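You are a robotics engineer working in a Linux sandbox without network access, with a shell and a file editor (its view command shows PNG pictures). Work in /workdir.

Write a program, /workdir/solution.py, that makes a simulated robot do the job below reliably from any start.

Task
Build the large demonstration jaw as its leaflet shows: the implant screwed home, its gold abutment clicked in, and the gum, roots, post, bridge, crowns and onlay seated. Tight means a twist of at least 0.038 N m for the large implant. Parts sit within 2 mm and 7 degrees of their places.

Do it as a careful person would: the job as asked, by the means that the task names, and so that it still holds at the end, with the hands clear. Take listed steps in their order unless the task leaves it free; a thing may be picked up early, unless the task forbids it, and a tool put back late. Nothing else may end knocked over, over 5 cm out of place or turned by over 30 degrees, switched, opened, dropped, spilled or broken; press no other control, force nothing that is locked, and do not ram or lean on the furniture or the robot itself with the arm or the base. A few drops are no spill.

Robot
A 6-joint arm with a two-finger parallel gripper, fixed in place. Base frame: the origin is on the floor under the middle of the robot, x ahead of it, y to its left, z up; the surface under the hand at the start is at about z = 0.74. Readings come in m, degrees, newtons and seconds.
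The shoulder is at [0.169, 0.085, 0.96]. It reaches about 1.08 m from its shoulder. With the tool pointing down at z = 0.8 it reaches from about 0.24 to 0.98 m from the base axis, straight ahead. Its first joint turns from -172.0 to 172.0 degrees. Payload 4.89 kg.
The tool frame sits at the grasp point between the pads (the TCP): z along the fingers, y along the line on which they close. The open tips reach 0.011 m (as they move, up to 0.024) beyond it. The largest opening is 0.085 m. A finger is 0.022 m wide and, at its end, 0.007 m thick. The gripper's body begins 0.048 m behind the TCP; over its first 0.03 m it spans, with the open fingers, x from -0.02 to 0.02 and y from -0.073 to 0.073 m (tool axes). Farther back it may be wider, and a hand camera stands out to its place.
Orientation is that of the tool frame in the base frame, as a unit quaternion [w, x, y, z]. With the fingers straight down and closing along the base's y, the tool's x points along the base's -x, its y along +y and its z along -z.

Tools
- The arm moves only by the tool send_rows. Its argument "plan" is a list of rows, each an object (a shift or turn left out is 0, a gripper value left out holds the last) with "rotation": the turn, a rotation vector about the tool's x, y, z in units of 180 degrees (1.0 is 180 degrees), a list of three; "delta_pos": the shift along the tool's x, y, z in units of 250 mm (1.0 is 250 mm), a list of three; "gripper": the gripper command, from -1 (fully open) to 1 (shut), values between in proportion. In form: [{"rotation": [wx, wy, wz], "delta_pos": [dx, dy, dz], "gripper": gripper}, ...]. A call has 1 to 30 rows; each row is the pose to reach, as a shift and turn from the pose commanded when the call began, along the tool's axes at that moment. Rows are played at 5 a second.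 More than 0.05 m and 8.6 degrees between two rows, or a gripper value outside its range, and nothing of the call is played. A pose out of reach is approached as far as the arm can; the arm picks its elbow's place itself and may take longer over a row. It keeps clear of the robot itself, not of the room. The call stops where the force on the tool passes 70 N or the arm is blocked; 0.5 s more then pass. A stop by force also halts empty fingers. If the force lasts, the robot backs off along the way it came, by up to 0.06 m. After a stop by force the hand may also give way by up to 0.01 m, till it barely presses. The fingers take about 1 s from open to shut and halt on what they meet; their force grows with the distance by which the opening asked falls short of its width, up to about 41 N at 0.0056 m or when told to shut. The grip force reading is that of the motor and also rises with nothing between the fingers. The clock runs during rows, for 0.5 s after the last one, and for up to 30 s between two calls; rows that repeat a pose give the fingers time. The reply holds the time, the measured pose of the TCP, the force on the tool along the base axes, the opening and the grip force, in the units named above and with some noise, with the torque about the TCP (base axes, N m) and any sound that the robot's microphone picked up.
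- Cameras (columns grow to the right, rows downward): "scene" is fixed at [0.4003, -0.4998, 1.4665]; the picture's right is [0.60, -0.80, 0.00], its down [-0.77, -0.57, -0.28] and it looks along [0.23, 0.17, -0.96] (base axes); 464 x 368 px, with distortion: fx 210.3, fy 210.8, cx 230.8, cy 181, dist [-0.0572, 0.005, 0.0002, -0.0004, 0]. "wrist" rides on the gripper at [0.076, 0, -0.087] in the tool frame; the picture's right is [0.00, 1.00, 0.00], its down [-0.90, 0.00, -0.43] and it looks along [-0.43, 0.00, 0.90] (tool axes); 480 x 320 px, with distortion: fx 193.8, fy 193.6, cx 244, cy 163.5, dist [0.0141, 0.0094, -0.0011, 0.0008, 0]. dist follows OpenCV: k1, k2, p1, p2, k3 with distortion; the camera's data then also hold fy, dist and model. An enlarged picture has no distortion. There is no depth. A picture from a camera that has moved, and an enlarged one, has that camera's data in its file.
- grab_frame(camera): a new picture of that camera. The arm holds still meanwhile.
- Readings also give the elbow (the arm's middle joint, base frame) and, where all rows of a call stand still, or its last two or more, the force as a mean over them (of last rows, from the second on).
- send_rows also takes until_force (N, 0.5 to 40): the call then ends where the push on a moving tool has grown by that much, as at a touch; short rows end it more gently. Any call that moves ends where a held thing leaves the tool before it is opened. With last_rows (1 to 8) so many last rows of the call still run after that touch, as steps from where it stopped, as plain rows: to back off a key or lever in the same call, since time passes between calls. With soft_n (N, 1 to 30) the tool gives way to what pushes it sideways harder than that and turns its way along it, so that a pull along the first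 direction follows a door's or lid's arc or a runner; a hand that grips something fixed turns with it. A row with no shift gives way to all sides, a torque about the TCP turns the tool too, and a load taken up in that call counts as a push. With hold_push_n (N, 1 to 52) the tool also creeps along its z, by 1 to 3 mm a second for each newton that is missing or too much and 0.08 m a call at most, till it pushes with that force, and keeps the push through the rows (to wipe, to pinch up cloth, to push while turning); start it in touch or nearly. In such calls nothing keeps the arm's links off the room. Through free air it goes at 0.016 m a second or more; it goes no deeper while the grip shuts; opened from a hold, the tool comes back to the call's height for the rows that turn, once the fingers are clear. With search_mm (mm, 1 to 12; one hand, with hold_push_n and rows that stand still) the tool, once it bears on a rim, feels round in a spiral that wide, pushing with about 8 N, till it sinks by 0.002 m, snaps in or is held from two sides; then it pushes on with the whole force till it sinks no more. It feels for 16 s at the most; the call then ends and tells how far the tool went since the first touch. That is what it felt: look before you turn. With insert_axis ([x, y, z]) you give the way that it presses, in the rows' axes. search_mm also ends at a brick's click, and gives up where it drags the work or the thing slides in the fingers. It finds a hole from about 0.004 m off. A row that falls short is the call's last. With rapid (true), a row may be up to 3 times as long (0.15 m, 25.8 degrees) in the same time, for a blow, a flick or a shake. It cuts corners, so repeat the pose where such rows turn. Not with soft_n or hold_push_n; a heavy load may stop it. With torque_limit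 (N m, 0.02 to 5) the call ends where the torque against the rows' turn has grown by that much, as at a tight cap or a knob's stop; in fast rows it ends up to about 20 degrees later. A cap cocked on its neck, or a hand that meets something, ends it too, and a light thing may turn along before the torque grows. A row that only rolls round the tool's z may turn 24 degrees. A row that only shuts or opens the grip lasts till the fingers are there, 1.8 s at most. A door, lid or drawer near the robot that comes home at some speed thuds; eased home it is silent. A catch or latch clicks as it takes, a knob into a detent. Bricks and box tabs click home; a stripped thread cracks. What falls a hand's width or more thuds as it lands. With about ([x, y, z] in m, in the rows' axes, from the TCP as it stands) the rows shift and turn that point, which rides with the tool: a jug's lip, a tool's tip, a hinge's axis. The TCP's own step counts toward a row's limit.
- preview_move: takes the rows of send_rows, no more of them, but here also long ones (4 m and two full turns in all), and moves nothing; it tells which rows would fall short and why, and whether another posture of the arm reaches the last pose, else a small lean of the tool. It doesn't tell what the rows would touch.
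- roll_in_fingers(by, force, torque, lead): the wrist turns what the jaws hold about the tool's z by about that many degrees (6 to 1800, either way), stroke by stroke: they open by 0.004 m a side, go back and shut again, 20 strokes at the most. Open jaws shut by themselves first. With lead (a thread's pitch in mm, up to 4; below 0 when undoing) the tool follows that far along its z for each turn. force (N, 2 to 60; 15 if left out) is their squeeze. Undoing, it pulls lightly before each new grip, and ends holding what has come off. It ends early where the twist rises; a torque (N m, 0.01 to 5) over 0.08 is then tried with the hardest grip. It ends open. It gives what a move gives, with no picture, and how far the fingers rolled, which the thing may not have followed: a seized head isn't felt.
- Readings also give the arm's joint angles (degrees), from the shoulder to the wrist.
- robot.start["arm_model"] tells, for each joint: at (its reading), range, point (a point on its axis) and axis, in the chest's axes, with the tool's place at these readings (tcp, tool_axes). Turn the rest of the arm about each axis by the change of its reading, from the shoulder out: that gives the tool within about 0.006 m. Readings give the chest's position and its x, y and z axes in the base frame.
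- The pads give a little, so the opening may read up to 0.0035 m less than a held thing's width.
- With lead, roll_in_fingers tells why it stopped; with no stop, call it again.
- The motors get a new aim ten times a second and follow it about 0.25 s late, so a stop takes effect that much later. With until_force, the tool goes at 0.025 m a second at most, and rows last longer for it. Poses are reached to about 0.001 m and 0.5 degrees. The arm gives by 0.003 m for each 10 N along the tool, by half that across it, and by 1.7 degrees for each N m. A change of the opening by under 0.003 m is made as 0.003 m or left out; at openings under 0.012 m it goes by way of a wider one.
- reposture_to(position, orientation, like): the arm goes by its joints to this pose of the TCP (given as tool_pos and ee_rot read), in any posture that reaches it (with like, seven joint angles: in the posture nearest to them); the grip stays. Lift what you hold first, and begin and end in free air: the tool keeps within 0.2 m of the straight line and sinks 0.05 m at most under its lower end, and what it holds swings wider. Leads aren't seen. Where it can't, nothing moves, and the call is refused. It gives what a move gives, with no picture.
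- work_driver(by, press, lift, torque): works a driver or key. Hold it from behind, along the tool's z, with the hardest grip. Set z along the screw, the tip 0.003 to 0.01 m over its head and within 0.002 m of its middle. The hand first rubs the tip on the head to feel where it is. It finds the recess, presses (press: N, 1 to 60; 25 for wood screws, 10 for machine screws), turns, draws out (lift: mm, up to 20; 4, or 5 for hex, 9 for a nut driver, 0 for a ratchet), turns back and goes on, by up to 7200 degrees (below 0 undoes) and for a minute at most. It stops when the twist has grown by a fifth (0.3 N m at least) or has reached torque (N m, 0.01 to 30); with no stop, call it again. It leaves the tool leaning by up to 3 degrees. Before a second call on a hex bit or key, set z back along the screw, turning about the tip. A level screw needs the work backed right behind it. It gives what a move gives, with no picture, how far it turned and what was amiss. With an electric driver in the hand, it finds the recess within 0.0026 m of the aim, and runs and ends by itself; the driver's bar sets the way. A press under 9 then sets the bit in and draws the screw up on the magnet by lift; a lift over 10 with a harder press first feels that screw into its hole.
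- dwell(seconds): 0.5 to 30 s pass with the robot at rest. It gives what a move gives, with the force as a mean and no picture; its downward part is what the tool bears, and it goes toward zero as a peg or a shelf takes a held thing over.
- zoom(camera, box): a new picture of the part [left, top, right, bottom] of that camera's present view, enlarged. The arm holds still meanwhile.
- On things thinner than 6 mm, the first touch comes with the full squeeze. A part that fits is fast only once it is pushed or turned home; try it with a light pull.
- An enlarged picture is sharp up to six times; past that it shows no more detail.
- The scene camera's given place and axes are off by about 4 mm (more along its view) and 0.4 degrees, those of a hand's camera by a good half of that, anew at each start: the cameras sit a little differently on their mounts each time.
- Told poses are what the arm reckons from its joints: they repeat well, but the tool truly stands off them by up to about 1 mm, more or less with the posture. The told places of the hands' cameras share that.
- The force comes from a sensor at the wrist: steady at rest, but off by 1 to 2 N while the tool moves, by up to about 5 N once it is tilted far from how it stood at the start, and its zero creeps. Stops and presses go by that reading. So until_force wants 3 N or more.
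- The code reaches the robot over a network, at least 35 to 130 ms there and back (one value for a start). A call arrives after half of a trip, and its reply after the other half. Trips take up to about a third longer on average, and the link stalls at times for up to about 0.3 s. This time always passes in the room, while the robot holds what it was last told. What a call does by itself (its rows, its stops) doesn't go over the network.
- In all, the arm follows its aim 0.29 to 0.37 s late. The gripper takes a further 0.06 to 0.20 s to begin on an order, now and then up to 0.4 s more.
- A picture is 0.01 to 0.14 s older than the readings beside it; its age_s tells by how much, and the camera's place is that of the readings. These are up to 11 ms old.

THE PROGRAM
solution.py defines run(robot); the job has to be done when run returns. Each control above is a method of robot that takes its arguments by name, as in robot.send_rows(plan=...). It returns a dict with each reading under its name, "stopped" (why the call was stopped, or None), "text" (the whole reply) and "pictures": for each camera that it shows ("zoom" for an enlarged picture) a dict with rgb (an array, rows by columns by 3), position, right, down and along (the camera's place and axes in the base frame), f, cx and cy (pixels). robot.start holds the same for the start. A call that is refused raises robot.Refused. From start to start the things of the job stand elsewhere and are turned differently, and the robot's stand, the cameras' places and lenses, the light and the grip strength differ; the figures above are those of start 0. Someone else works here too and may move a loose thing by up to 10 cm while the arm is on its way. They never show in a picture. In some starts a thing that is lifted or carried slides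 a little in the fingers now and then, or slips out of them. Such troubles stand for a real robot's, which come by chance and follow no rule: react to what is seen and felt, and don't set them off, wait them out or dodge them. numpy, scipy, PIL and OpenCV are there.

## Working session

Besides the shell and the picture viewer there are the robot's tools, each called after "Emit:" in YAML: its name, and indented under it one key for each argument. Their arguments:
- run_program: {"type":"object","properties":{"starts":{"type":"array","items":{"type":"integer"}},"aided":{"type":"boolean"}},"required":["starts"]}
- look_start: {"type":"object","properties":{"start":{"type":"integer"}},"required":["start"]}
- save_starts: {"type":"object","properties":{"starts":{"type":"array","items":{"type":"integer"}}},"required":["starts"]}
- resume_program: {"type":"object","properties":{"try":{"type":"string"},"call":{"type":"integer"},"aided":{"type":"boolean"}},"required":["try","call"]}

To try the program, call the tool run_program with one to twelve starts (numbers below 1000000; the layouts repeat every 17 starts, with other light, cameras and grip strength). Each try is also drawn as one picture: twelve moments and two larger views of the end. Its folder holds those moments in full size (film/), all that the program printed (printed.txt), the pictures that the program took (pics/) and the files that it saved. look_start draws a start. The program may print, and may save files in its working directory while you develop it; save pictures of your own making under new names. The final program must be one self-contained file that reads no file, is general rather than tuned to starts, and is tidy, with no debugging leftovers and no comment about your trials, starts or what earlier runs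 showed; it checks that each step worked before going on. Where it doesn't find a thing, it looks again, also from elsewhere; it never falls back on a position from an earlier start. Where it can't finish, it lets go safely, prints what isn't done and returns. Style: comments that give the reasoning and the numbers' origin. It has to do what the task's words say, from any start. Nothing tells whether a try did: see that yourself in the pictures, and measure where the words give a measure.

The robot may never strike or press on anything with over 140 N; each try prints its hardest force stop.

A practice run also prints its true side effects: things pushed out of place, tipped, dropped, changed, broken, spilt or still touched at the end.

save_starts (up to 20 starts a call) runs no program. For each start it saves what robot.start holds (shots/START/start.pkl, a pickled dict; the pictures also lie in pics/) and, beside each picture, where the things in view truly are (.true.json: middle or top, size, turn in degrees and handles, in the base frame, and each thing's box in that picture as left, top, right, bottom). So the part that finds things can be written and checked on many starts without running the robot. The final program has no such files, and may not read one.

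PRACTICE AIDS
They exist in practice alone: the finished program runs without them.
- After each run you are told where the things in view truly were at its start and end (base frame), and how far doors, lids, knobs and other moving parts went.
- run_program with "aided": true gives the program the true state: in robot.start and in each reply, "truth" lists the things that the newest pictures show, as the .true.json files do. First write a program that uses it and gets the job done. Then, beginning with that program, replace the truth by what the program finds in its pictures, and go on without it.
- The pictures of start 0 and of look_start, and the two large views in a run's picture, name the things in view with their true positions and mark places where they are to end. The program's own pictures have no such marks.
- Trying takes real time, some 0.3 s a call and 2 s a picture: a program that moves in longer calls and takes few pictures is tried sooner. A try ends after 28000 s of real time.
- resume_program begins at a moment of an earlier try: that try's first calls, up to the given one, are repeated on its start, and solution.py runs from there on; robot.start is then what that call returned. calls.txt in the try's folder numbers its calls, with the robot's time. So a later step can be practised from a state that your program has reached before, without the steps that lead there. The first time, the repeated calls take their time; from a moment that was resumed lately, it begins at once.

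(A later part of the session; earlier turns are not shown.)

View /workdir/m1.png

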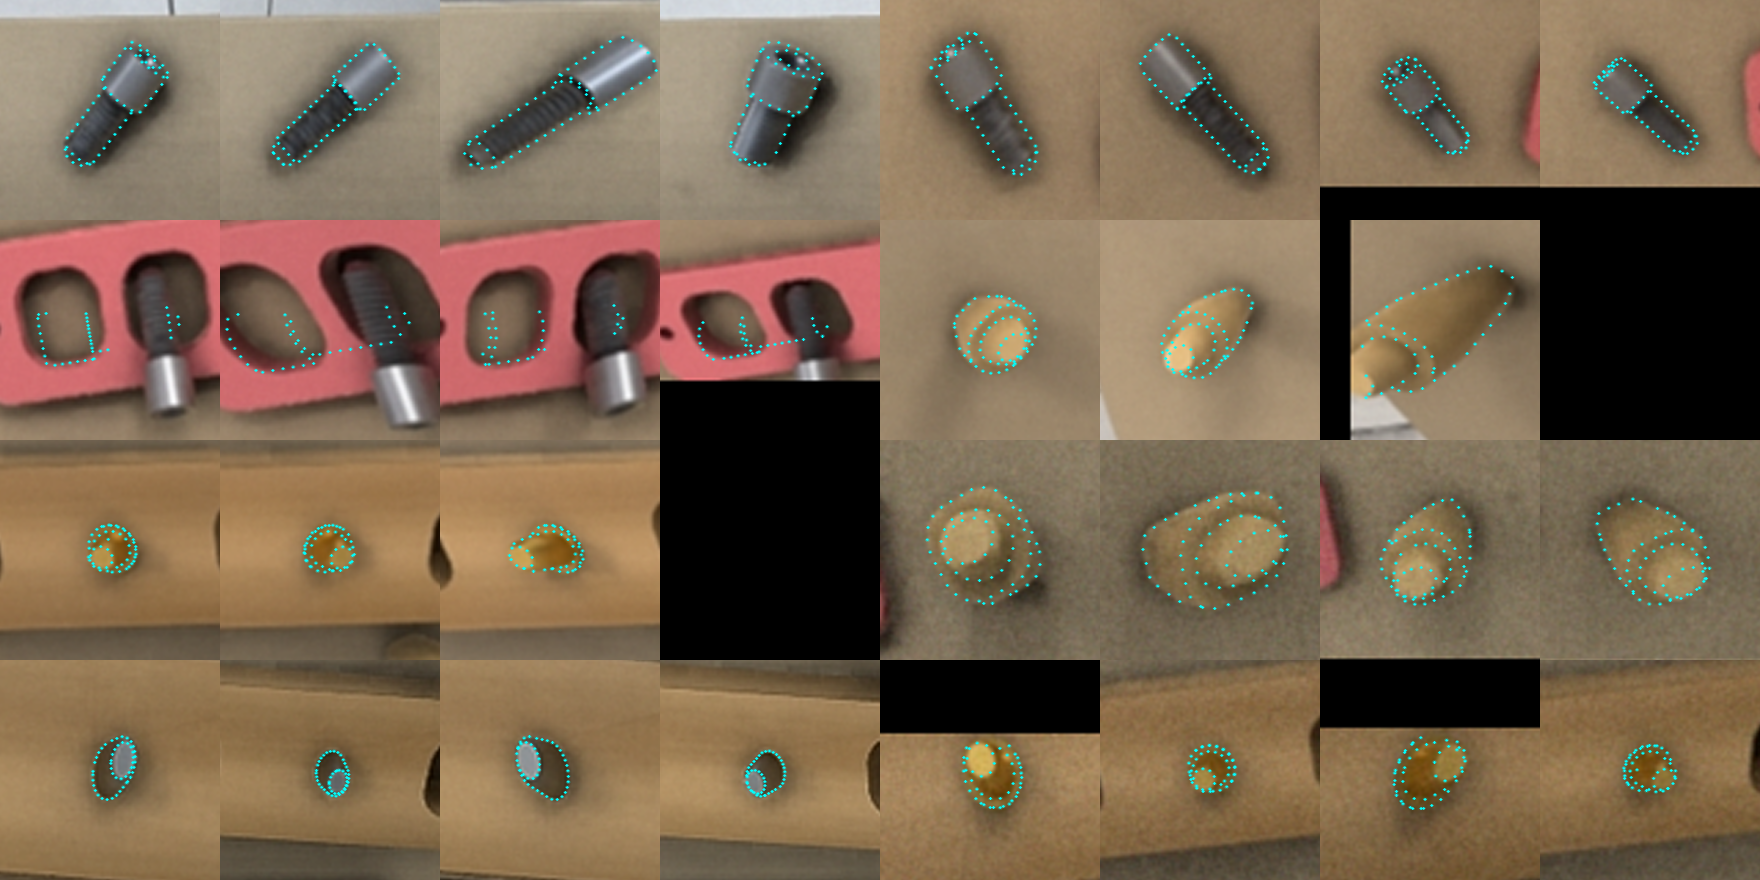

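```bash
cd /workdir; wc -l dev/*.py; cat dev/build.sh; cat dev/head.py dev/geom.py dev/shapes.py
```

```text
  143 dev/arm.py
   76 dev/ba.py
   84 dev/base.py
  254 dev/bench.py
   11 dev/e1.py
   30 dev/e2.py
   87 dev/exp.py
   81 dev/find.py
   12 dev/fit_block.py
   19 dev/fit_parts.py
  135 dev/geom.py
    9 dev/head.py
   11 dev/mont.py
   29 dev/off.py
   14 dev/ortho.py
  103 dev/parts.py
  118 dev/plan.py
  237 dev/see.py
   68 dev/shapes.py
   60 dev/shapes0.py
   11 dev/t_id.py
   29 dev/t_plan.py
  120 dev/table.py
    9 dev/vs.py
 1750 total
#!/bin/bash
# usage: build.sh extra-files...
cd /workdir/dev; cat head.py geom.py shapes.py see.py find.py arm.py parts.py table.py bench.py plan.py job.py "$@" > ../solution.py
"""Builds the large demonstration jaw as its leaflet shows."""
from functools import cached_property, lru_cache
from itertools import product
from typing import NamedTuple

import cv2
import numpy as np
from scipy.spatial import ConvexHull
from scipy.spatial.transform import Rotation

MM = 0.001
EX, EY, UP = np.eye(3)


def rot(axis, degrees):
    axis = np.asarray(axis, float)
    return Rotation.from_rotvec(axis / np.linalg.norm(axis) * np.radians(degrees)).as_matrix()


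def frame(p=(0, 0, 0), R=None):
    """A pose as a 4 x 4 matrix."""
    T = np.eye(4)
    T[:3, 3] = p
    if R is not None:
        T[:3, :3] = R
    return T


def place(T, points):
    return np.asarray(points) @ T[:3, :3].T + T[:3, 3]


inv = np.linalg.inv


def angle_of(R):
    return np.degrees(np.linalg.norm(Rotation.from_matrix(R[:3, :3]).as_rotvec()))


def angle_between(a, b):
    return np.degrees(np.arctan2(np.linalg.norm(np.cross(a, b)), a @ b))


def yaw_of(T):
    return np.degrees(np.arctan2(T[1, 0], T[0, 0]))


def wrap(degrees):
    return (degrees + 180) % 360 - 180


def unit(v):
    return v / max(np.linalg.norm(v), 1e-12)


def ring(z, a, b, r=None, x=0.0):
    """A level ring of 28 points (mm): half sizes a and b, corner radius r; an ellipse without r."""
    if r is None:
        t = (np.arange(28) + 0.5) * np.pi / 14
        return np.c_[x + a * np.cos(t), b * np.sin(t), np.full(28, z)]
    quarter = np.repeat(np.arange(4), 7)
    t = (quarter + np.tile(np.linspace(0, 1, 7), 4)) * np.pi / 2
    sx, sy = np.array([1, -1, -1, 1])[quarter], np.array([1, 1, -1, -1])[quarter]
    return np.c_[x + sx * (a - r) + r * np.cos(t), sy * (b - r) + r * np.sin(t), np.full(28, z)]


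def tooth_ring(z, a, b, power, x=0.0, y=0.0, taper=0.0, slope=0.0, saddle=0.0, cusps=0.0):
    """A ring of a crown (mm): a superellipse that narrows along y and whose height waves."""
    t = np.arange(28) * np.pi / 14
    c, s = np.cos(t), np.sin(t)
    r = (np.abs(c) ** power + np.abs(s) ** power) ** (-1 / power)
    return np.c_[x + a * r * c * (1 + taper * r * s), y + b * r * s,
                 z + slope * s + saddle * np.cos(2 * t) + cusps * np.cos(4 * t)]


class Shape:
    """A mesh of lofted solids, with the rims of holes drawn on their upper faces."""

    def __init__(self, solids, rims=(), smooth=()):
        points, faces, creases, n = [], [], set(), 28
        k, k1 = np.arange(n), (np.arange(n) + 1) % n
        for number, rings in enumerate(solids):
            rings = np.array(rings)
            base = sum(len(p) for p in points)
            ends = base + rings.size // 3
            points += [rings.reshape(-1, 3), rings[[0, -1]].mean(1)]
            for level in range(len(rings) - 1):
                lo, hi = base + level * n, base + level * n + n
                faces += [np.c_[lo + k, lo + k1, hi + k1], np.c_[lo + k, hi + k1, hi + k]]
            faces += [np.c_[base + k1, base + k, np.full(n, ends)],
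                      np.c_[ends - n + k, ends - n + k1, np.full(n, ends + 1)]]
            if number not in smooth:
                creases |= {tuple(sorted((base + level * n + i, base + level * n + j)))
                            for level in range(len(rings)) for i, j in zip(k, k1)}
        self.faces = np.vstack(faces)
        self.solid_points = sum(len(p) for p in points)
        self.points = np.vstack(points + list(rims)) * MM
        corner = self.points[self.faces]
        normals = np.cross(corner[:, 1] - corner[:, 0], corner[:, 2] - corner[:, 0])
        self.areas = np.linalg.norm(normals, axis=1) / 2
        self.normals = np.vstack([normals / (2 * self.areas[:, None] + 1e-18), UP])
        sides = {}
        for f, face in enumerate(self.faces):
            for i in range(3):
                sides.setdefault(tuple(sorted((face[i], face[i - 1]))), []).append(f)
        # An edge is a crease where its two faces meet at over 35 degrees.
        rows = [(*e, *f, e in creases and self.normals[f[0]] @ self.normals[f[1]] < 0.82) for e, f in sides.items()]
        for number in range(len(rims)):
            base = self.solid_points + number * n
            rows += [(base + i, base + j, -1, -1, True) for i, j in zip(k, k1)]
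        rows = np.array(rows, int)
        self.edges, self.sides, self.sharp = rows[:, :2], rows[:, 2:4], rows[:, 4] > 0
        self.low, self.high = self.points.min(0), self.points.max(0)
        self.middle = (self.low + self.high) / 2
        self.radius = np.linalg.norm(self.points - self.middle, axis=1).max()

    @cached_property
    def cloud(self):
        """Points all over the surface, one to 4 square mm."""
        chance = np.random.default_rng(0)
        faces = chance.choice(self.faces, int(self.areas.sum() / (2 * MM) ** 2), p=self.areas / self.areas.sum())
        spread = np.einsum("pc,pck->pk", chance.dirichlet([1, 1, 1], len(faces)), self.points[faces])
        return np.vstack([self.points, spread])

    @lru_cache(None)
    def rest(self, side):
        """How it lies on a level top, with its middle over the origin, when put down on this side: it tips from
        facet to facet until its weight bears on the one that it lies on."""
        facets = ConvexHull(self.points).equations
        downs, heights = facets[:, :3], -facets[:, :3] @ self.cloud.mean(0) - facets[:, 3]
        down = np.array(side, float)
        for _ in range(20):
            down = downs[np.argmax(downs @ down / heights)]
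        R = Rotation.align_vectors([-UP], [down])[0].as_matrix()
        return frame(np.r_[-(R @ self.middle)[:2], -(self.points @ R[2]).min()], R)


def between(A, B, share):
    turn = Rotation.from_matrix(A[:3, :3].T @ B[:3, :3]).as_rotvec()
    return frame(A[:3, 3] + share * (B[:3, 3] - A[:3, 3]), A[:3, :3] @ Rotation.from_rotvec(share * turn).as_matrix())


def shifted(T, by):
    return frame(T[:3, 3] + by, T[:3, :3])


# The kit's shapes in mm, measured from enlarged pictures. Each has its origin in the middle of its foot, with
# z up and x along the jaw as it sits when built. Rows are the arguments of ring or tooth_ring.

def loft(*rows):
    return [ring(*row) for row in rows]


def crown(*rows, pit):
    """Tooth rings, closed by a small one that lies this far over the last."""
    rings = [tooth_ring(*row) for row in rows]
    middle = rings[-1].mean(0)
    return rings + [(rings[-1] - middle) * [0.25, 0.25, 0.1] + middle + [0, 0, pit]]


def sockets(z):
    return loft((z, 8.6, 11.2, 8.5, -70), (z, 9.5, 12.2, 9.4, -22.1),
                (z, 13.4, 14.3, 10.1, 35.5), (z, 13.4, 14.3, 10.1, 68.9))


BLOCK = Shape([loft((0, 111.7, 39.7, 8), (12, 111.7, 39.7, 8)), loft((12, 98.8, 23.9, 9.7), (52, 98.8, 23.9, 9.7))]
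              + [loft((52, 2.45, 2.45, None, x), (57.4, 2.45, 2.45, None, x), (59.1, 1.7, 1.7, None, x))
                 for x in (-89, 91)], sockets(52) + loft((52, 6.05, 6.05, None, -45.9)))
RACK = Shape([loft((0, 188, 26, 4), (35.6, 188, 26, 4))],
             loft((35.6, 14, 14.8, 10.6, -164.5), (35.6, 9.1, 11.6, 8.9, -70.5), (35.6, 6, 6, None, -23.5),
                  (35.6, 14, 14.8, 10.6, 23.5), (35.6, 10, 12.6, 9.8, 117.5)))
GUM = Shape([loft((0, 98.6, 22.6, 9.8), (8.4, 98.6, 22.6, 9.8), (9.3, 97.6, 21.6, 8.8))],
            sockets(9.3) + loft((9.3, 8.45, 8.45, None, -45.9), (9.3, 2.9, 2.9, None, -89), (9.3, 2.9, 2.9, None, 91)),
            smooth=[0])
IMPLANT = Shape([loft((0, 3.05, 3.05), (3.1, 5.4, 5.4), (28.1, 5.4, 5.4)), loft((28.1, 7.45, 7.45), (43, 7.45, 7.45))],
                loft((43, 4.2, 4.2)))
CANINE = Shape([loft((0, 2.7, 5.3, 1.6), (9.8, 4.7, 7.2, 4.5), (31, 7.35, 9.85, 7), (46, 7.35, 9.85, 7.2))],
               loft((46, 3.4, 3.4)))
PREMOLAR = Shape([loft((0, 3.7, 5.9, 2.2), (8.8, 5.8, 8, 5.5), (30.5, 8.5, 10.85, 7.5), (46, 8.5, 10.85, 8.4)),
                  loft((46, 5.5, 7.5), (57.3, 4.5, 6.1), (59.2, 3.2, 4.5))])
MOLAR_BODY = loft((0, 7.6, 8.3, 3.5), (10.6, 10.1, 10.9, 8), (30.4, 12.3, 13.1, 9.3), (46, 12.2, 13.1, 9))
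MOLAR = Shape([MOLAR_BODY, loft((46, 8.2, 9.8), (57, 6.7, 8.2), (59.3, 4.8, 6.9))])
DRILLED = Shape([MOLAR_BODY, [tooth_ring(46, 12.3, 13.7, 2.95, 0, -0.3, 0.06),
                              tooth_ring(51.4, 14.6, 15.2, 2.95, 0, -0.1, 0.06),
                              tooth_ring(59.1, 15.4, 16.4, 2.95, 0, -0.3, 0.07)]], loft((59.1, 8.4, 6.4, 3.1)))
POST = Shape([loft((0, 1.7, 1.7), (1, 2.3, 2.3), (13, 2.3, 2.3)), loft((13, 4.7, 6.7), (23.7, 4, 5.7), (26.4, 2.9, 4))])
ABUTMENT = Shape([loft((0, 2.5, 2.5), (1, 3.2, 3.2), (8, 3.2, 3.2)), loft((8, 7.55, 7.55), (8.7, 7.55, 7.55)),
                  loft((8.7, 5.7, 5.7), (19.2, 4.9, 4.9), (22.1, 3.4, 3.4))])
ONLAY = Shape([loft((0, 6.5, 4, 2), (7, 7, 4.5, 2)), crown(
    (7, 15.1, 16.3, 3.1, 0.1, 0.1, 0.08), (10.7, 15, 16.1, 2.8, -0.2, 0, 0.06, 0, -0.3, -0.9),
    (13.9, 13.1, 15.4, 2.9, 0.6, -0.5, 0.13, 0.6, -0.7, -1.4),
    (18.3, 9.8, 12.7, 3.2, -0.5, 0.2, 0.05, 0.9, 1.2, -1.6), pit=-3)], smooth=[1])
BRIDGE = Shape([crown(
    (0, 8.1, 10.9, 2.6, -31.8, -0.1, 0.01), (5.3, 10, 12.6, 2.9, -31.2, -0.1, 0.02, 0.5, -0.2, 0.6),
    (14, 9.8, 13.5, 2.9, -32.2, -0.1, 0, 0.5, 0.7, 0.3), (20.3, 9.5, 12.4, 2.6, -31.3, -0.2, -0.03, 0.3, 0.2, 0.2),
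    (24, 6.9, 10.2, 2.6, -31.9, -0.9, -0.03, 0.3, -0.6, -0.1), pit=-3), crown(
    (1, 12.7, 12.2, 3.1, -4.3, 0.2, 0.04, -0.2, -0.2, -0.3), (4.9, 15.8, 14.2, 3.1, -3.9, 0.2, -0.06, -0.5, 0.1, -0.3),
    (11.4, 17.4, 15.6, 2.9, -4.1, 0.5, -0.07, 0.6, 0, -0.8), (19, 15.7, 14.9, 2.9, -3.9, 0.4, -0.09, 0.2, 0.4, -0.2),
    (22.9, 12.1, 11.9, 3.3, -4.5, 0.1, -0.03, 0.4, 0.2, -0.4), pit=-3), crown(
    (0, 13.2, 13.1, 2.7, 26.5, 0.1, 0.08), (4.3, 15, 15.1, 3.1, 26.6, 0.3, 0.07, 0.4, 0.2, -0.3),
    (13, 16.1, 16.5, 3.1, 26.5, 0.2, 0.07, -0.1, 0.9, 0.3), (18.9, 14.9, 15.7, 2.7, 26.8, 0, 0.11, 0.1, -0.2, -1),
    (22.2, 12.6, 12.2, 3.6, 26.7, -0.4, 0.13, 0.3, -1.1, -0.4), pit=-3)], smooth=[0, 1, 2])
POINTED = Shape([crown(
    (0, 7.2, 11.1, 2.25, -0.1, 1.6, -0.09), (5, 8.4, 12.5, 2.3, 0.1, 1, -0.06, -0.5, 0.4, 0.5),
    (12, 11.1, 10.9, 1.9, 0.1, -0.2, 0.1, -0.1, 0, -0.1), (21.6, 10.4, 6.1, 2.3, -0.2, -1.1, 0.26, -1.2, -0.4, -0.5),
    (25.7, 8.4, 4.5, 1.6, 0, -0.9, 0.12, -1.2, 0.3, -1.1), (29.5, 3.2, 1.9, 2, 0.2, -0.5, 0, -0.8, -0.3, -0.1),
    pit=1.2)], smooth=[0])
IMPLANT_CROWN = Shape([crown(
    (0, 8.4, 10.6, 2.6, 0, 0.2, -0.11), (5.5, 10.4, 12.8, 2.3, 0, 0, -0.09, -0.4, 0.6, -0.3),
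    (10.9, 10.8, 13.6, 2.4, 0, 0.2, -0.09, 0.4, -0.2, -0.4), (17, 10.3, 13, 2.3, 0, 0.2, -0.1, -0.3, -1.1, -0.6),
    (20.7, 9.4, 11.7, 2.3, 0.1, -0.1, 0, -0.1, -2.2, -0.2), (22.9, 8.8, 9.1, 2.1, -0.1, -0.4, 0, 0.1, -3.7, 0.4),
    pit=-1.9)], smooth=[0])
```

```bash
cd /workdir; cat dev/see.py dev/find.py
```

```text
def camera_pose(picture):
    axes = np.c_[picture["right"], picture["down"], picture["along"]]
    return frame(picture["position"], Rotation.from_matrix(axes).as_matrix())


class View:
    """An enlarged picture (no distortion) with its camera and its colour edges. The camera truly stands
    off its told pose by the mount; blockers are bodies that may hide things."""

    def __init__(self, picture, told=None, mount=np.eye(4), blockers=()):
        self.told = camera_pose(picture) if told is None else told
        self.set_mount(mount)
        self.f, self.centre = picture["f"], np.array([picture["cx"], picture["cy"]])
        self.rgb = picture["rgb"]
        self.size = np.array(self.rgb.shape[1::-1])
        self.blockers = list(blockers)

    def set_mount(self, mount):
        self.pose = self.told @ mount
        self.R, self.eye = self.pose[:3, :3], self.pose[:3, 3]

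    def project(self, points):
        q = (np.asarray(points) - self.eye) @ self.R
        depth = np.maximum(q[..., 2], 0.005)
        return self.centre + self.f * q[..., :2] / depth[..., None], depth

    def rays(self, pixels):
        q = (np.asarray(pixels, float) - self.centre) / self.f
        return np.concatenate([q, np.ones(q.shape[:-1] + (1,))], -1) @ self.R.T

    def on_level(self, pixels, z):
        rays = self.rays(pixels)
        return self.eye + rays * ((z - self.eye[2]) / np.minimum(rays[..., 2:], -1e-3))

    def inside(self, pixels, margin=0):
        return np.all((pixels >= margin) & (pixels <= self.size - 1 - margin), -1)

    @cached_property
    def tensor(self):
        return edge_tensor(self.rgb)

    @lru_cache(64)
    def directions(self, blur):
        return directions(self.tensor, blur)

    @cached_property
    def tint(self):
        """Per pixel: how yellow and how green it is, as log ratios that shade doesn't change."""
        r, g, b = cv2.split(np.log(cv2.GaussianBlur(self.rgb.astype(np.float32), (0, 0), 1.5) + 4))
        return np.dstack([r - b, g - (r + b) / 2])


def edge_tensor(rgb, valid=slice(None)):
    """Per pixel: the squared colour gradient in units of the picture's grain, as its doubled-angle
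    vector and its size. Soft shadows are filtered out."""
    r, g, b = cv2.split(rgb.astype(np.float32))
    light = cv2.GaussianBlur((r + g + b) / 3, (0, 0), 8) + 40
    total = 0
    for channel in ((r + g + b) / 3, r - g, (r + g) / 2 - b):
        channel = (cv2.GaussianBlur(channel, (0, 0), 1.0) - 0.7 * cv2.GaussianBlur(channel, (0, 0), 4)) / light
        gx, gy = cv2.Sobel(channel, -1, 1, 0) / 8, cv2.Sobel(channel, -1, 0, 1) / 8
        grain = max(np.percentile((gx * gx + gy * gy)[valid], 40) * 2, 0.0012 ** 2)
        total = total + np.dstack([gx * gx - gy * gy, 2 * gx * gy, gx * gx + gy * gy]) / np.float32(grain)
    return total


def directions(tensor, blur):
    """The edges' doubled-angle vectors, all clear ones of about the same length, blurred by so many pixels."""
    return cv2.GaussianBlur(tensor[..., :2] / (tensor[..., 2:] + 5 ** 2), (0, 0), blur)


def sample(image, pixels):
    pixels = np.asarray(pixels, np.float32)
    flat = pixels.reshape(-1, 2)
    rows = -(-len(flat) // 1024)
    grid = np.zeros((max(rows, 1) * 1024, 2), np.float32)
    grid[:len(flat)] = flat
    out = cv2.remap(image, grid.reshape(-1, 1024, 2), None, cv2.INTER_LINEAR)
    return out.reshape((-1,) + image.shape[2:])[:len(flat)].reshape(pixels.shape[:-1] + image.shape[2:])


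def hidden(view, pixels, depth, bodies, slack=0.0012):
    """Which of these points lie behind one of the bodies, (shape, pose) each."""
    out = np.zeros(len(pixels), bool)
    if not len(pixels):
        return out
    low, high = pixels.min(0), pixels.max(0)
    for shape, pose in bodies:
        uv, z = view.project(place(pose, shape.points))
        if np.any(uv.max(0) < low) or np.any(uv.min(0) > high):
            continue
        tri = uv[shape.faces]
        e1, e2 = tri[:, 1] - tri[:, 0], tri[:, 2] - tri[:, 0]
        det = e1[:, 0] * e2[:, 1] - e1[:, 1] * e2[:, 0]
        keep = (det < -1e-6) & np.all(tri.max(1) > low, 1) & np.all(tri.min(1) < high, 1)
        if not keep.any():
            continue
        e1, e2, det, first, w = e1[keep], e2[keep], det[keep], tri[keep, 0], 1 / z[shape.faces[keep]]
        ka, kb = np.array([e2[:, 1], -e2[:, 0]]) / det, np.array([-e1[:, 1], e1[:, 0]]) / det
        a, b = pixels @ ka - (first.T * ka).sum(0), pixels @ kb - (first.T * kb).sum(0)
        i, j = np.nonzero((a > 1e-3) & (b > 1e-3) & (a + b < 0.999))
        near = 1 / (w[j, 0] + a[i, j] * (w[j, 1] - w[j, 0]) + b[i, j] * (w[j, 2] - w[j, 0]))
        out[i[near < depth[i] - slack]] = True
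    return out


def outline(shape, pose, view, others=(), count=150):
    """Points on the shape's visible silhouettes and creases: where they are on the shape,
    their pixels and their unit normals in the picture."""
    eye = place(inv(pose), view.eye)
    to_eye = eye - shape.points[shape.edges[:, 0]]
    facing = np.einsum("esk,ek->es", shape.normals[shape.sides], to_eye) > 0
    chosen = shape.edges[(facing[:, 0] != facing[:, 1]) | (shape.sharp & facing.any(1))]
    uv = view.project(place(pose, shape.points))[0]
    step = uv[chosen[:, 1]] - uv[chosen[:, 0]]
    length = np.linalg.norm(step, axis=1)
    ends = np.cumsum(length)
    along = (np.arange(count) + 0.5) / count * ends[-1]
    which = np.searchsorted(ends, along)
    share = (1 - (ends[which] - along) / length[which])[:, None]
    local = shape.points[chosen[which, 0]] * (1 - share) + shape.points[chosen[which, 1]] * share
    pixels, depth = view.project(place(pose, local))
    normals = step[which, ::-1] * [1, -1] / length[which, None]
    keep = view.inside(pixels, 3)
    keep[keep] = ~hidden(view, pixels[keep], depth[keep], [(shape, pose), *others, *view.blockers])
    return local[keep], pixels[keep], normals[keep]


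def strength(view, pixels, normals):
    """The edge strength across these normals, in grains; the pixels may have further axes."""
    t = sample(view.tensor, pixels)
    c, s = normals[..., 0] ** 2 - normals[..., 1] ** 2, 2 * normals[..., 0] * normals[..., 1]
    return np.sqrt(np.maximum(t[..., 0] * c + t[..., 1] * s, 0))


def match_edges(view, pixels, normals, reach):
    """Along each normal, the offset (px) of the likeliest edge within reach, and its weight (0 to 1)."""
    steps = np.arange(-np.ceil(reach) - 1, np.ceil(reach) + 2)
    s = strength(view, pixels[:, None] + steps[:, None] * normals[:, None], normals[:, None])
    left, mid, right = s[:, :-2], s[:, 1:-1], s[:, 2:]
    weight = np.where((mid >= left) & (mid > right), mid ** 2 / (mid ** 2 + 4 ** 2), 0)
    best = np.argmax(weight * (1 + 0.15 * np.log1p(mid)) * np.exp(-0.7 * (steps[1:-1] / reach) ** 2), 1)
    i = np.arange(len(s))
    left, mid, right = left[i, best], mid[i, best], right[i, best]
    fine = np.clip((right - left) / (2 * np.maximum(2 * mid - left - right, 1e-6)), -0.5, 0.5)
    return steps[best + 1] + fine, weight[i, best]


def edge_terms(shape, pose, view, others, reach, count=150):
    """For each visible outline point: its place, the pixels by which it moves across the edge per
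    metre of shift, the offset of the edge found there, its weight, and the pixels per metre.
    reach is in metres."""
    local, pixels, normals = outline(shape, pose, view, others, count)
    points = place(pose, local)
    depth = (points - view.eye) @ view.R[:, 2]
    scale = view.f / np.median(depth) if len(depth) else 1.0
    offset, weight = match_edges(view, pixels, normals, max(reach * scale, 1.5))
    slope = np.c_[normals, -((pixels - view.centre) * normals).sum(1) / view.f] * (view.f / depth)[:, None]
    return points, slope @ view.R.T, offset, weight, scale


def twist(step, about=np.zeros(3)):
    """The pose change for a shift and a rotation vector, turning about this point."""
    R = Rotation.from_rotvec(step[3:6]).as_matrix()
    return frame(about - R @ about + step[:3], R)


# How far a fit may leave its first guess: mm along x, y, z and degrees about them.
LEVEL = (20, 20, 0.01, 0.01, 0.01, 30)
RESTING = (10, 10, 1, 1, 1, 30)
FREE = (10, 10, 5, 15, 15, 20)
REACHES = (3, 2, 1.4, 1, 0.7, 0.5, 0.5)


def fit(shape, pose, views, others=(), spread=FREE, reaches=REACHES, axes=np.eye(3), mount=None, count=150):
    """The pose that lays the shape's outline on the pictures' edges, by Gauss-Newton steps that look for edges
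    within ever smaller reaches (mm). The spread counts along these axes. Given the camera's mount, it is
    fitted too, and returned as well."""
    both = np.kron(np.eye(2), axes)
    prior = both @ np.diag(1 / (np.array(spread) * np.repeat([MM, np.pi / 180], 3)) ** 2) @ both.T
    first, size = pose, 6 if mount is None else 12
    for reach in reaches:
        middle = place(pose, shape.middle)
        moved = np.r_[middle - place(first, shape.middle), Rotation.from_matrix(pose[:3, :3] @ first[:3, :3].T).as_rotvec()]
        H, g = np.diag([0.0] * 6 + [1e5] * 3 + [1e4] * 3), np.zeros(12)
        H[:6, :6], g[:6] = prior, -prior @ moved
        for view in views:
            if mount is not None:
                view.set_mount(mount)
            points, slope, offset, weight, scale = edge_terms(shape, pose, view, others, reach * MM, count)
            J = np.c_[slope, np.cross(points - middle, slope), -slope @ view.R, -np.cross(points - view.eye, slope) @ view.R]
            # Neighbouring points share their errors, so about five of them count as one.
            scatter = max(0.35 * reach * MM * scale, 0.7)
            weight = 0.2 * weight / (scatter ** 2 + offset ** 2)
            H += J.T @ (J * weight[:, None])
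            g += J.T @ (weight * offset)
        step = np.linalg.solve(H[:size, :size], g[:size])
        pose = twist(step, middle) @ pose
        if mount is not None:
            mount = mount @ twist(step[6:])
    return pose if mount is None else (pose, mount)


def support(shape, pose, views, others=(), within=0.35):
    """The share of the visible outline that has an edge within about so many mm."""
    shares = []
    for view in views:
        _, _, offset, weight, scale = edge_terms(shape, pose, view, others, 2 * within * MM)
        shares += list(weight * np.exp(-0.5 * (offset / max(within * MM * scale, 0.7)) ** 2))
    return sum(shares) / max(len(shares), 40)


class Eye:
    """The wrist camera. Its told place is about 1 mm off the tool's told pose, so it is reckoned from the tool."""

    def __init__(self, robot, arm):
        self.robot, self.arm = robot, arm
        self.whole = View(robot.start["pictures"]["wrist"])
        self.in_tool, self.mount = inv(arm.pose) @ self.whole.told, np.eye(4)

    def take(self, box):
        picture = self.robot.zoom(camera="wrist", box=[int(round(edge)) for edge in box])["pictures"]["zoom"]
        # The picture's axes are told more finely than the tool's quaternion.
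        tool = self.arm.pose = frame(self.arm.pose[:3, 3], camera_pose(picture)[:3, :3] @ self.in_tool[:3, :3].T)
        return View(picture, tool @ self.in_tool, self.mount, [(hand_shape(round(self.arm.opening / MM)), tool)])

    def take_of(self, shape, pose, margin=0.008):
        """The smallest picture that holds this body; a box under a sixth of the view would show no more."""
        q = place(inv(self.arm.pose @ self.in_tool) @ pose, shape.points)
        scale = self.whole.f / np.maximum(q[:, 2:], 0.03)
        pixels = self.whole.centre + q[:, :2] * scale
        low, high = np.clip([(pixels - margin * scale).min(0), (pixels + margin * scale).max(0)], 0, self.whole.size)
        half = self.whole.size / 2 * np.clip(((high - low) / self.whole.size).max(), 1 / 6, 1)
        middle = np.clip((low + high) / 2, half, self.whole.size - half)
        return self.take([*(middle - half), *(middle + half)])


def find_bar(shape, views, centre, span, cell=2 * MM):
    """Likely poses of the block, the rack or the gum within the span around a point of the table, best first.
    The pictures are redrawn as from straight above at the level of its upper face, where that face has its
    true form, and that form is tried at every place and heading."""
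    level = shape.points[-1, 2]  # the last points are a rim's
    steps = np.arange(-span, span, cell)
    grid = centre + np.dstack([*np.meshgrid(steps, steps), np.full((len(steps),) * 2, level)])
    edges, seen = 0, 0
    for view in views:
        pixels = view.project(grid)[0]
        valid = view.inside(pixels, 4)
        if valid.sum() > 500:
            size = view.f * cell / (view.eye[2] - centre[2])
            picture = sample(cv2.GaussianBlur(view.rgb, (0, 0), 0.4 * size), np.clip(pixels, 0, view.size - 1))
            edges, seen = edges + directions(edge_tensor(picture, valid), 0.5) * valid[..., None], seen + valid
    if not np.any(seen):
        return []
    edges = cv2.split((edges / np.maximum(seen, 1)[..., None]).astype(np.float32))
    above = View({"rgb": np.zeros((3000, 3000, 0)), "f": 1e5, "cx": 1500, "cy": 1500}, frame([0, 0, 15], rot(EX, 180)))
    points, _, normals = outline(shape, np.eye(4), above, count=500)
    top = np.abs(points[:, 2] - level) < 1.5 * MM
    points, normals = points[top, :2] @ [1, 1j], normals[top] @ [1, -1j]
    half, peaks = int(shape.radius / cell) + 2, []
    for heading in np.arange(0, 2 * np.pi, 2.5 * cell / shape.radius):
        turn = np.exp(1j * heading)
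        stencil = np.zeros((2 * half + 1,) * 2, complex)
        at = np.round(points * turn / cell)
        np.add.at(stencil, (at.imag.astype(int) + half, at.real.astype(int) + half), (normals * turn) ** 2 / len(points))
        score = sum(cv2.filter2D(edge, -1, part.astype(np.float32), borderType=cv2.BORDER_CONSTANT)
                    for edge, part in zip(edges, (stencil.real, stencil.imag)))
        row, column = np.unravel_index(score.argmax(), score.shape)
        peaks.append((score.max(), frame(grid[row, column] - UP * level, rot(UP, np.degrees(heading)))))
    return distinct(peaks, shape, 4)


def search(part, rests, spot, views, others, reach=0.02):
    """The best (support, pose) of a part that lies in one of these ways with its middle within reach of the spot.
    Its outline is tried at every heading and place, and the best few are fitted."""
    shape, steps = part.shape, np.linspace(-reach, reach, 19)
    shifts = np.dstack([*np.meshgrid(steps, steps), np.zeros((19, 19))]).reshape(-1, 1, 3)
    scored = []
    for rest in rests:
        span = 360 / (part.twins if abs(rest[2, 2]) > 0.99 else 1)
        for heading in np.arange(0, span, min(20, np.degrees(0.008 / shape.radius))):
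            pose, total, count = frame(spot, rot(UP, heading)) @ rest, 0, 0
            for view in views:
                local, _, normals = outline(shape, pose, view, others, 50)
                pixels, depth = view.project(place(pose, local) + shifts)
                if len(local):
                    edges = sample(view.directions(round(1.2 * MM * view.f / depth.mean() * 2) / 2), pixels)
                    wanted = (normals @ [1, 1j]) ** 2
                    total, count = total + edges[..., 0] @ wanted.real + edges[..., 1] @ wanted.imag, count + len(local)
            if count:
                scored.append((total.max() / max(count, 20 * len(views)), shifted(pose, shifts[total.argmax(), 0])))
    poses = [fit(shape, pose, views, others, RESTING, count=80) for _, pose in distinct(scored, shape, 3)]
    return max(((support(shape, pose, views, others, 0.6), pose) for pose in poses), key=first, default=(0, None))


def first(entry):
    return entry[0]


def facing(views, point, count=4):
    """The views that show this point best: large, and not at the picture's rim."""
    views = [view for view in views if view.inside(view.project(point)[0], 12)]
    return sorted(views, key=lambda view: np.linalg.norm(view.eye - point) / view.f)[:count]


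def distinct(scored, shape, count):
    """The best of these (score, pose) that differ by over 8 mm somewhere on the shape."""
    kept = []
    for score, pose in sorted(scored, key=lambda entry: -entry[0]):
        if len(kept) < count and all(distance(shape, pose, other) > 0.008 for _, other in kept):
            kept.append((score, pose))
    return kept


def distance(shape, a, b):
    return np.linalg.norm(place(a - b, shape.points), axis=1).max()
```

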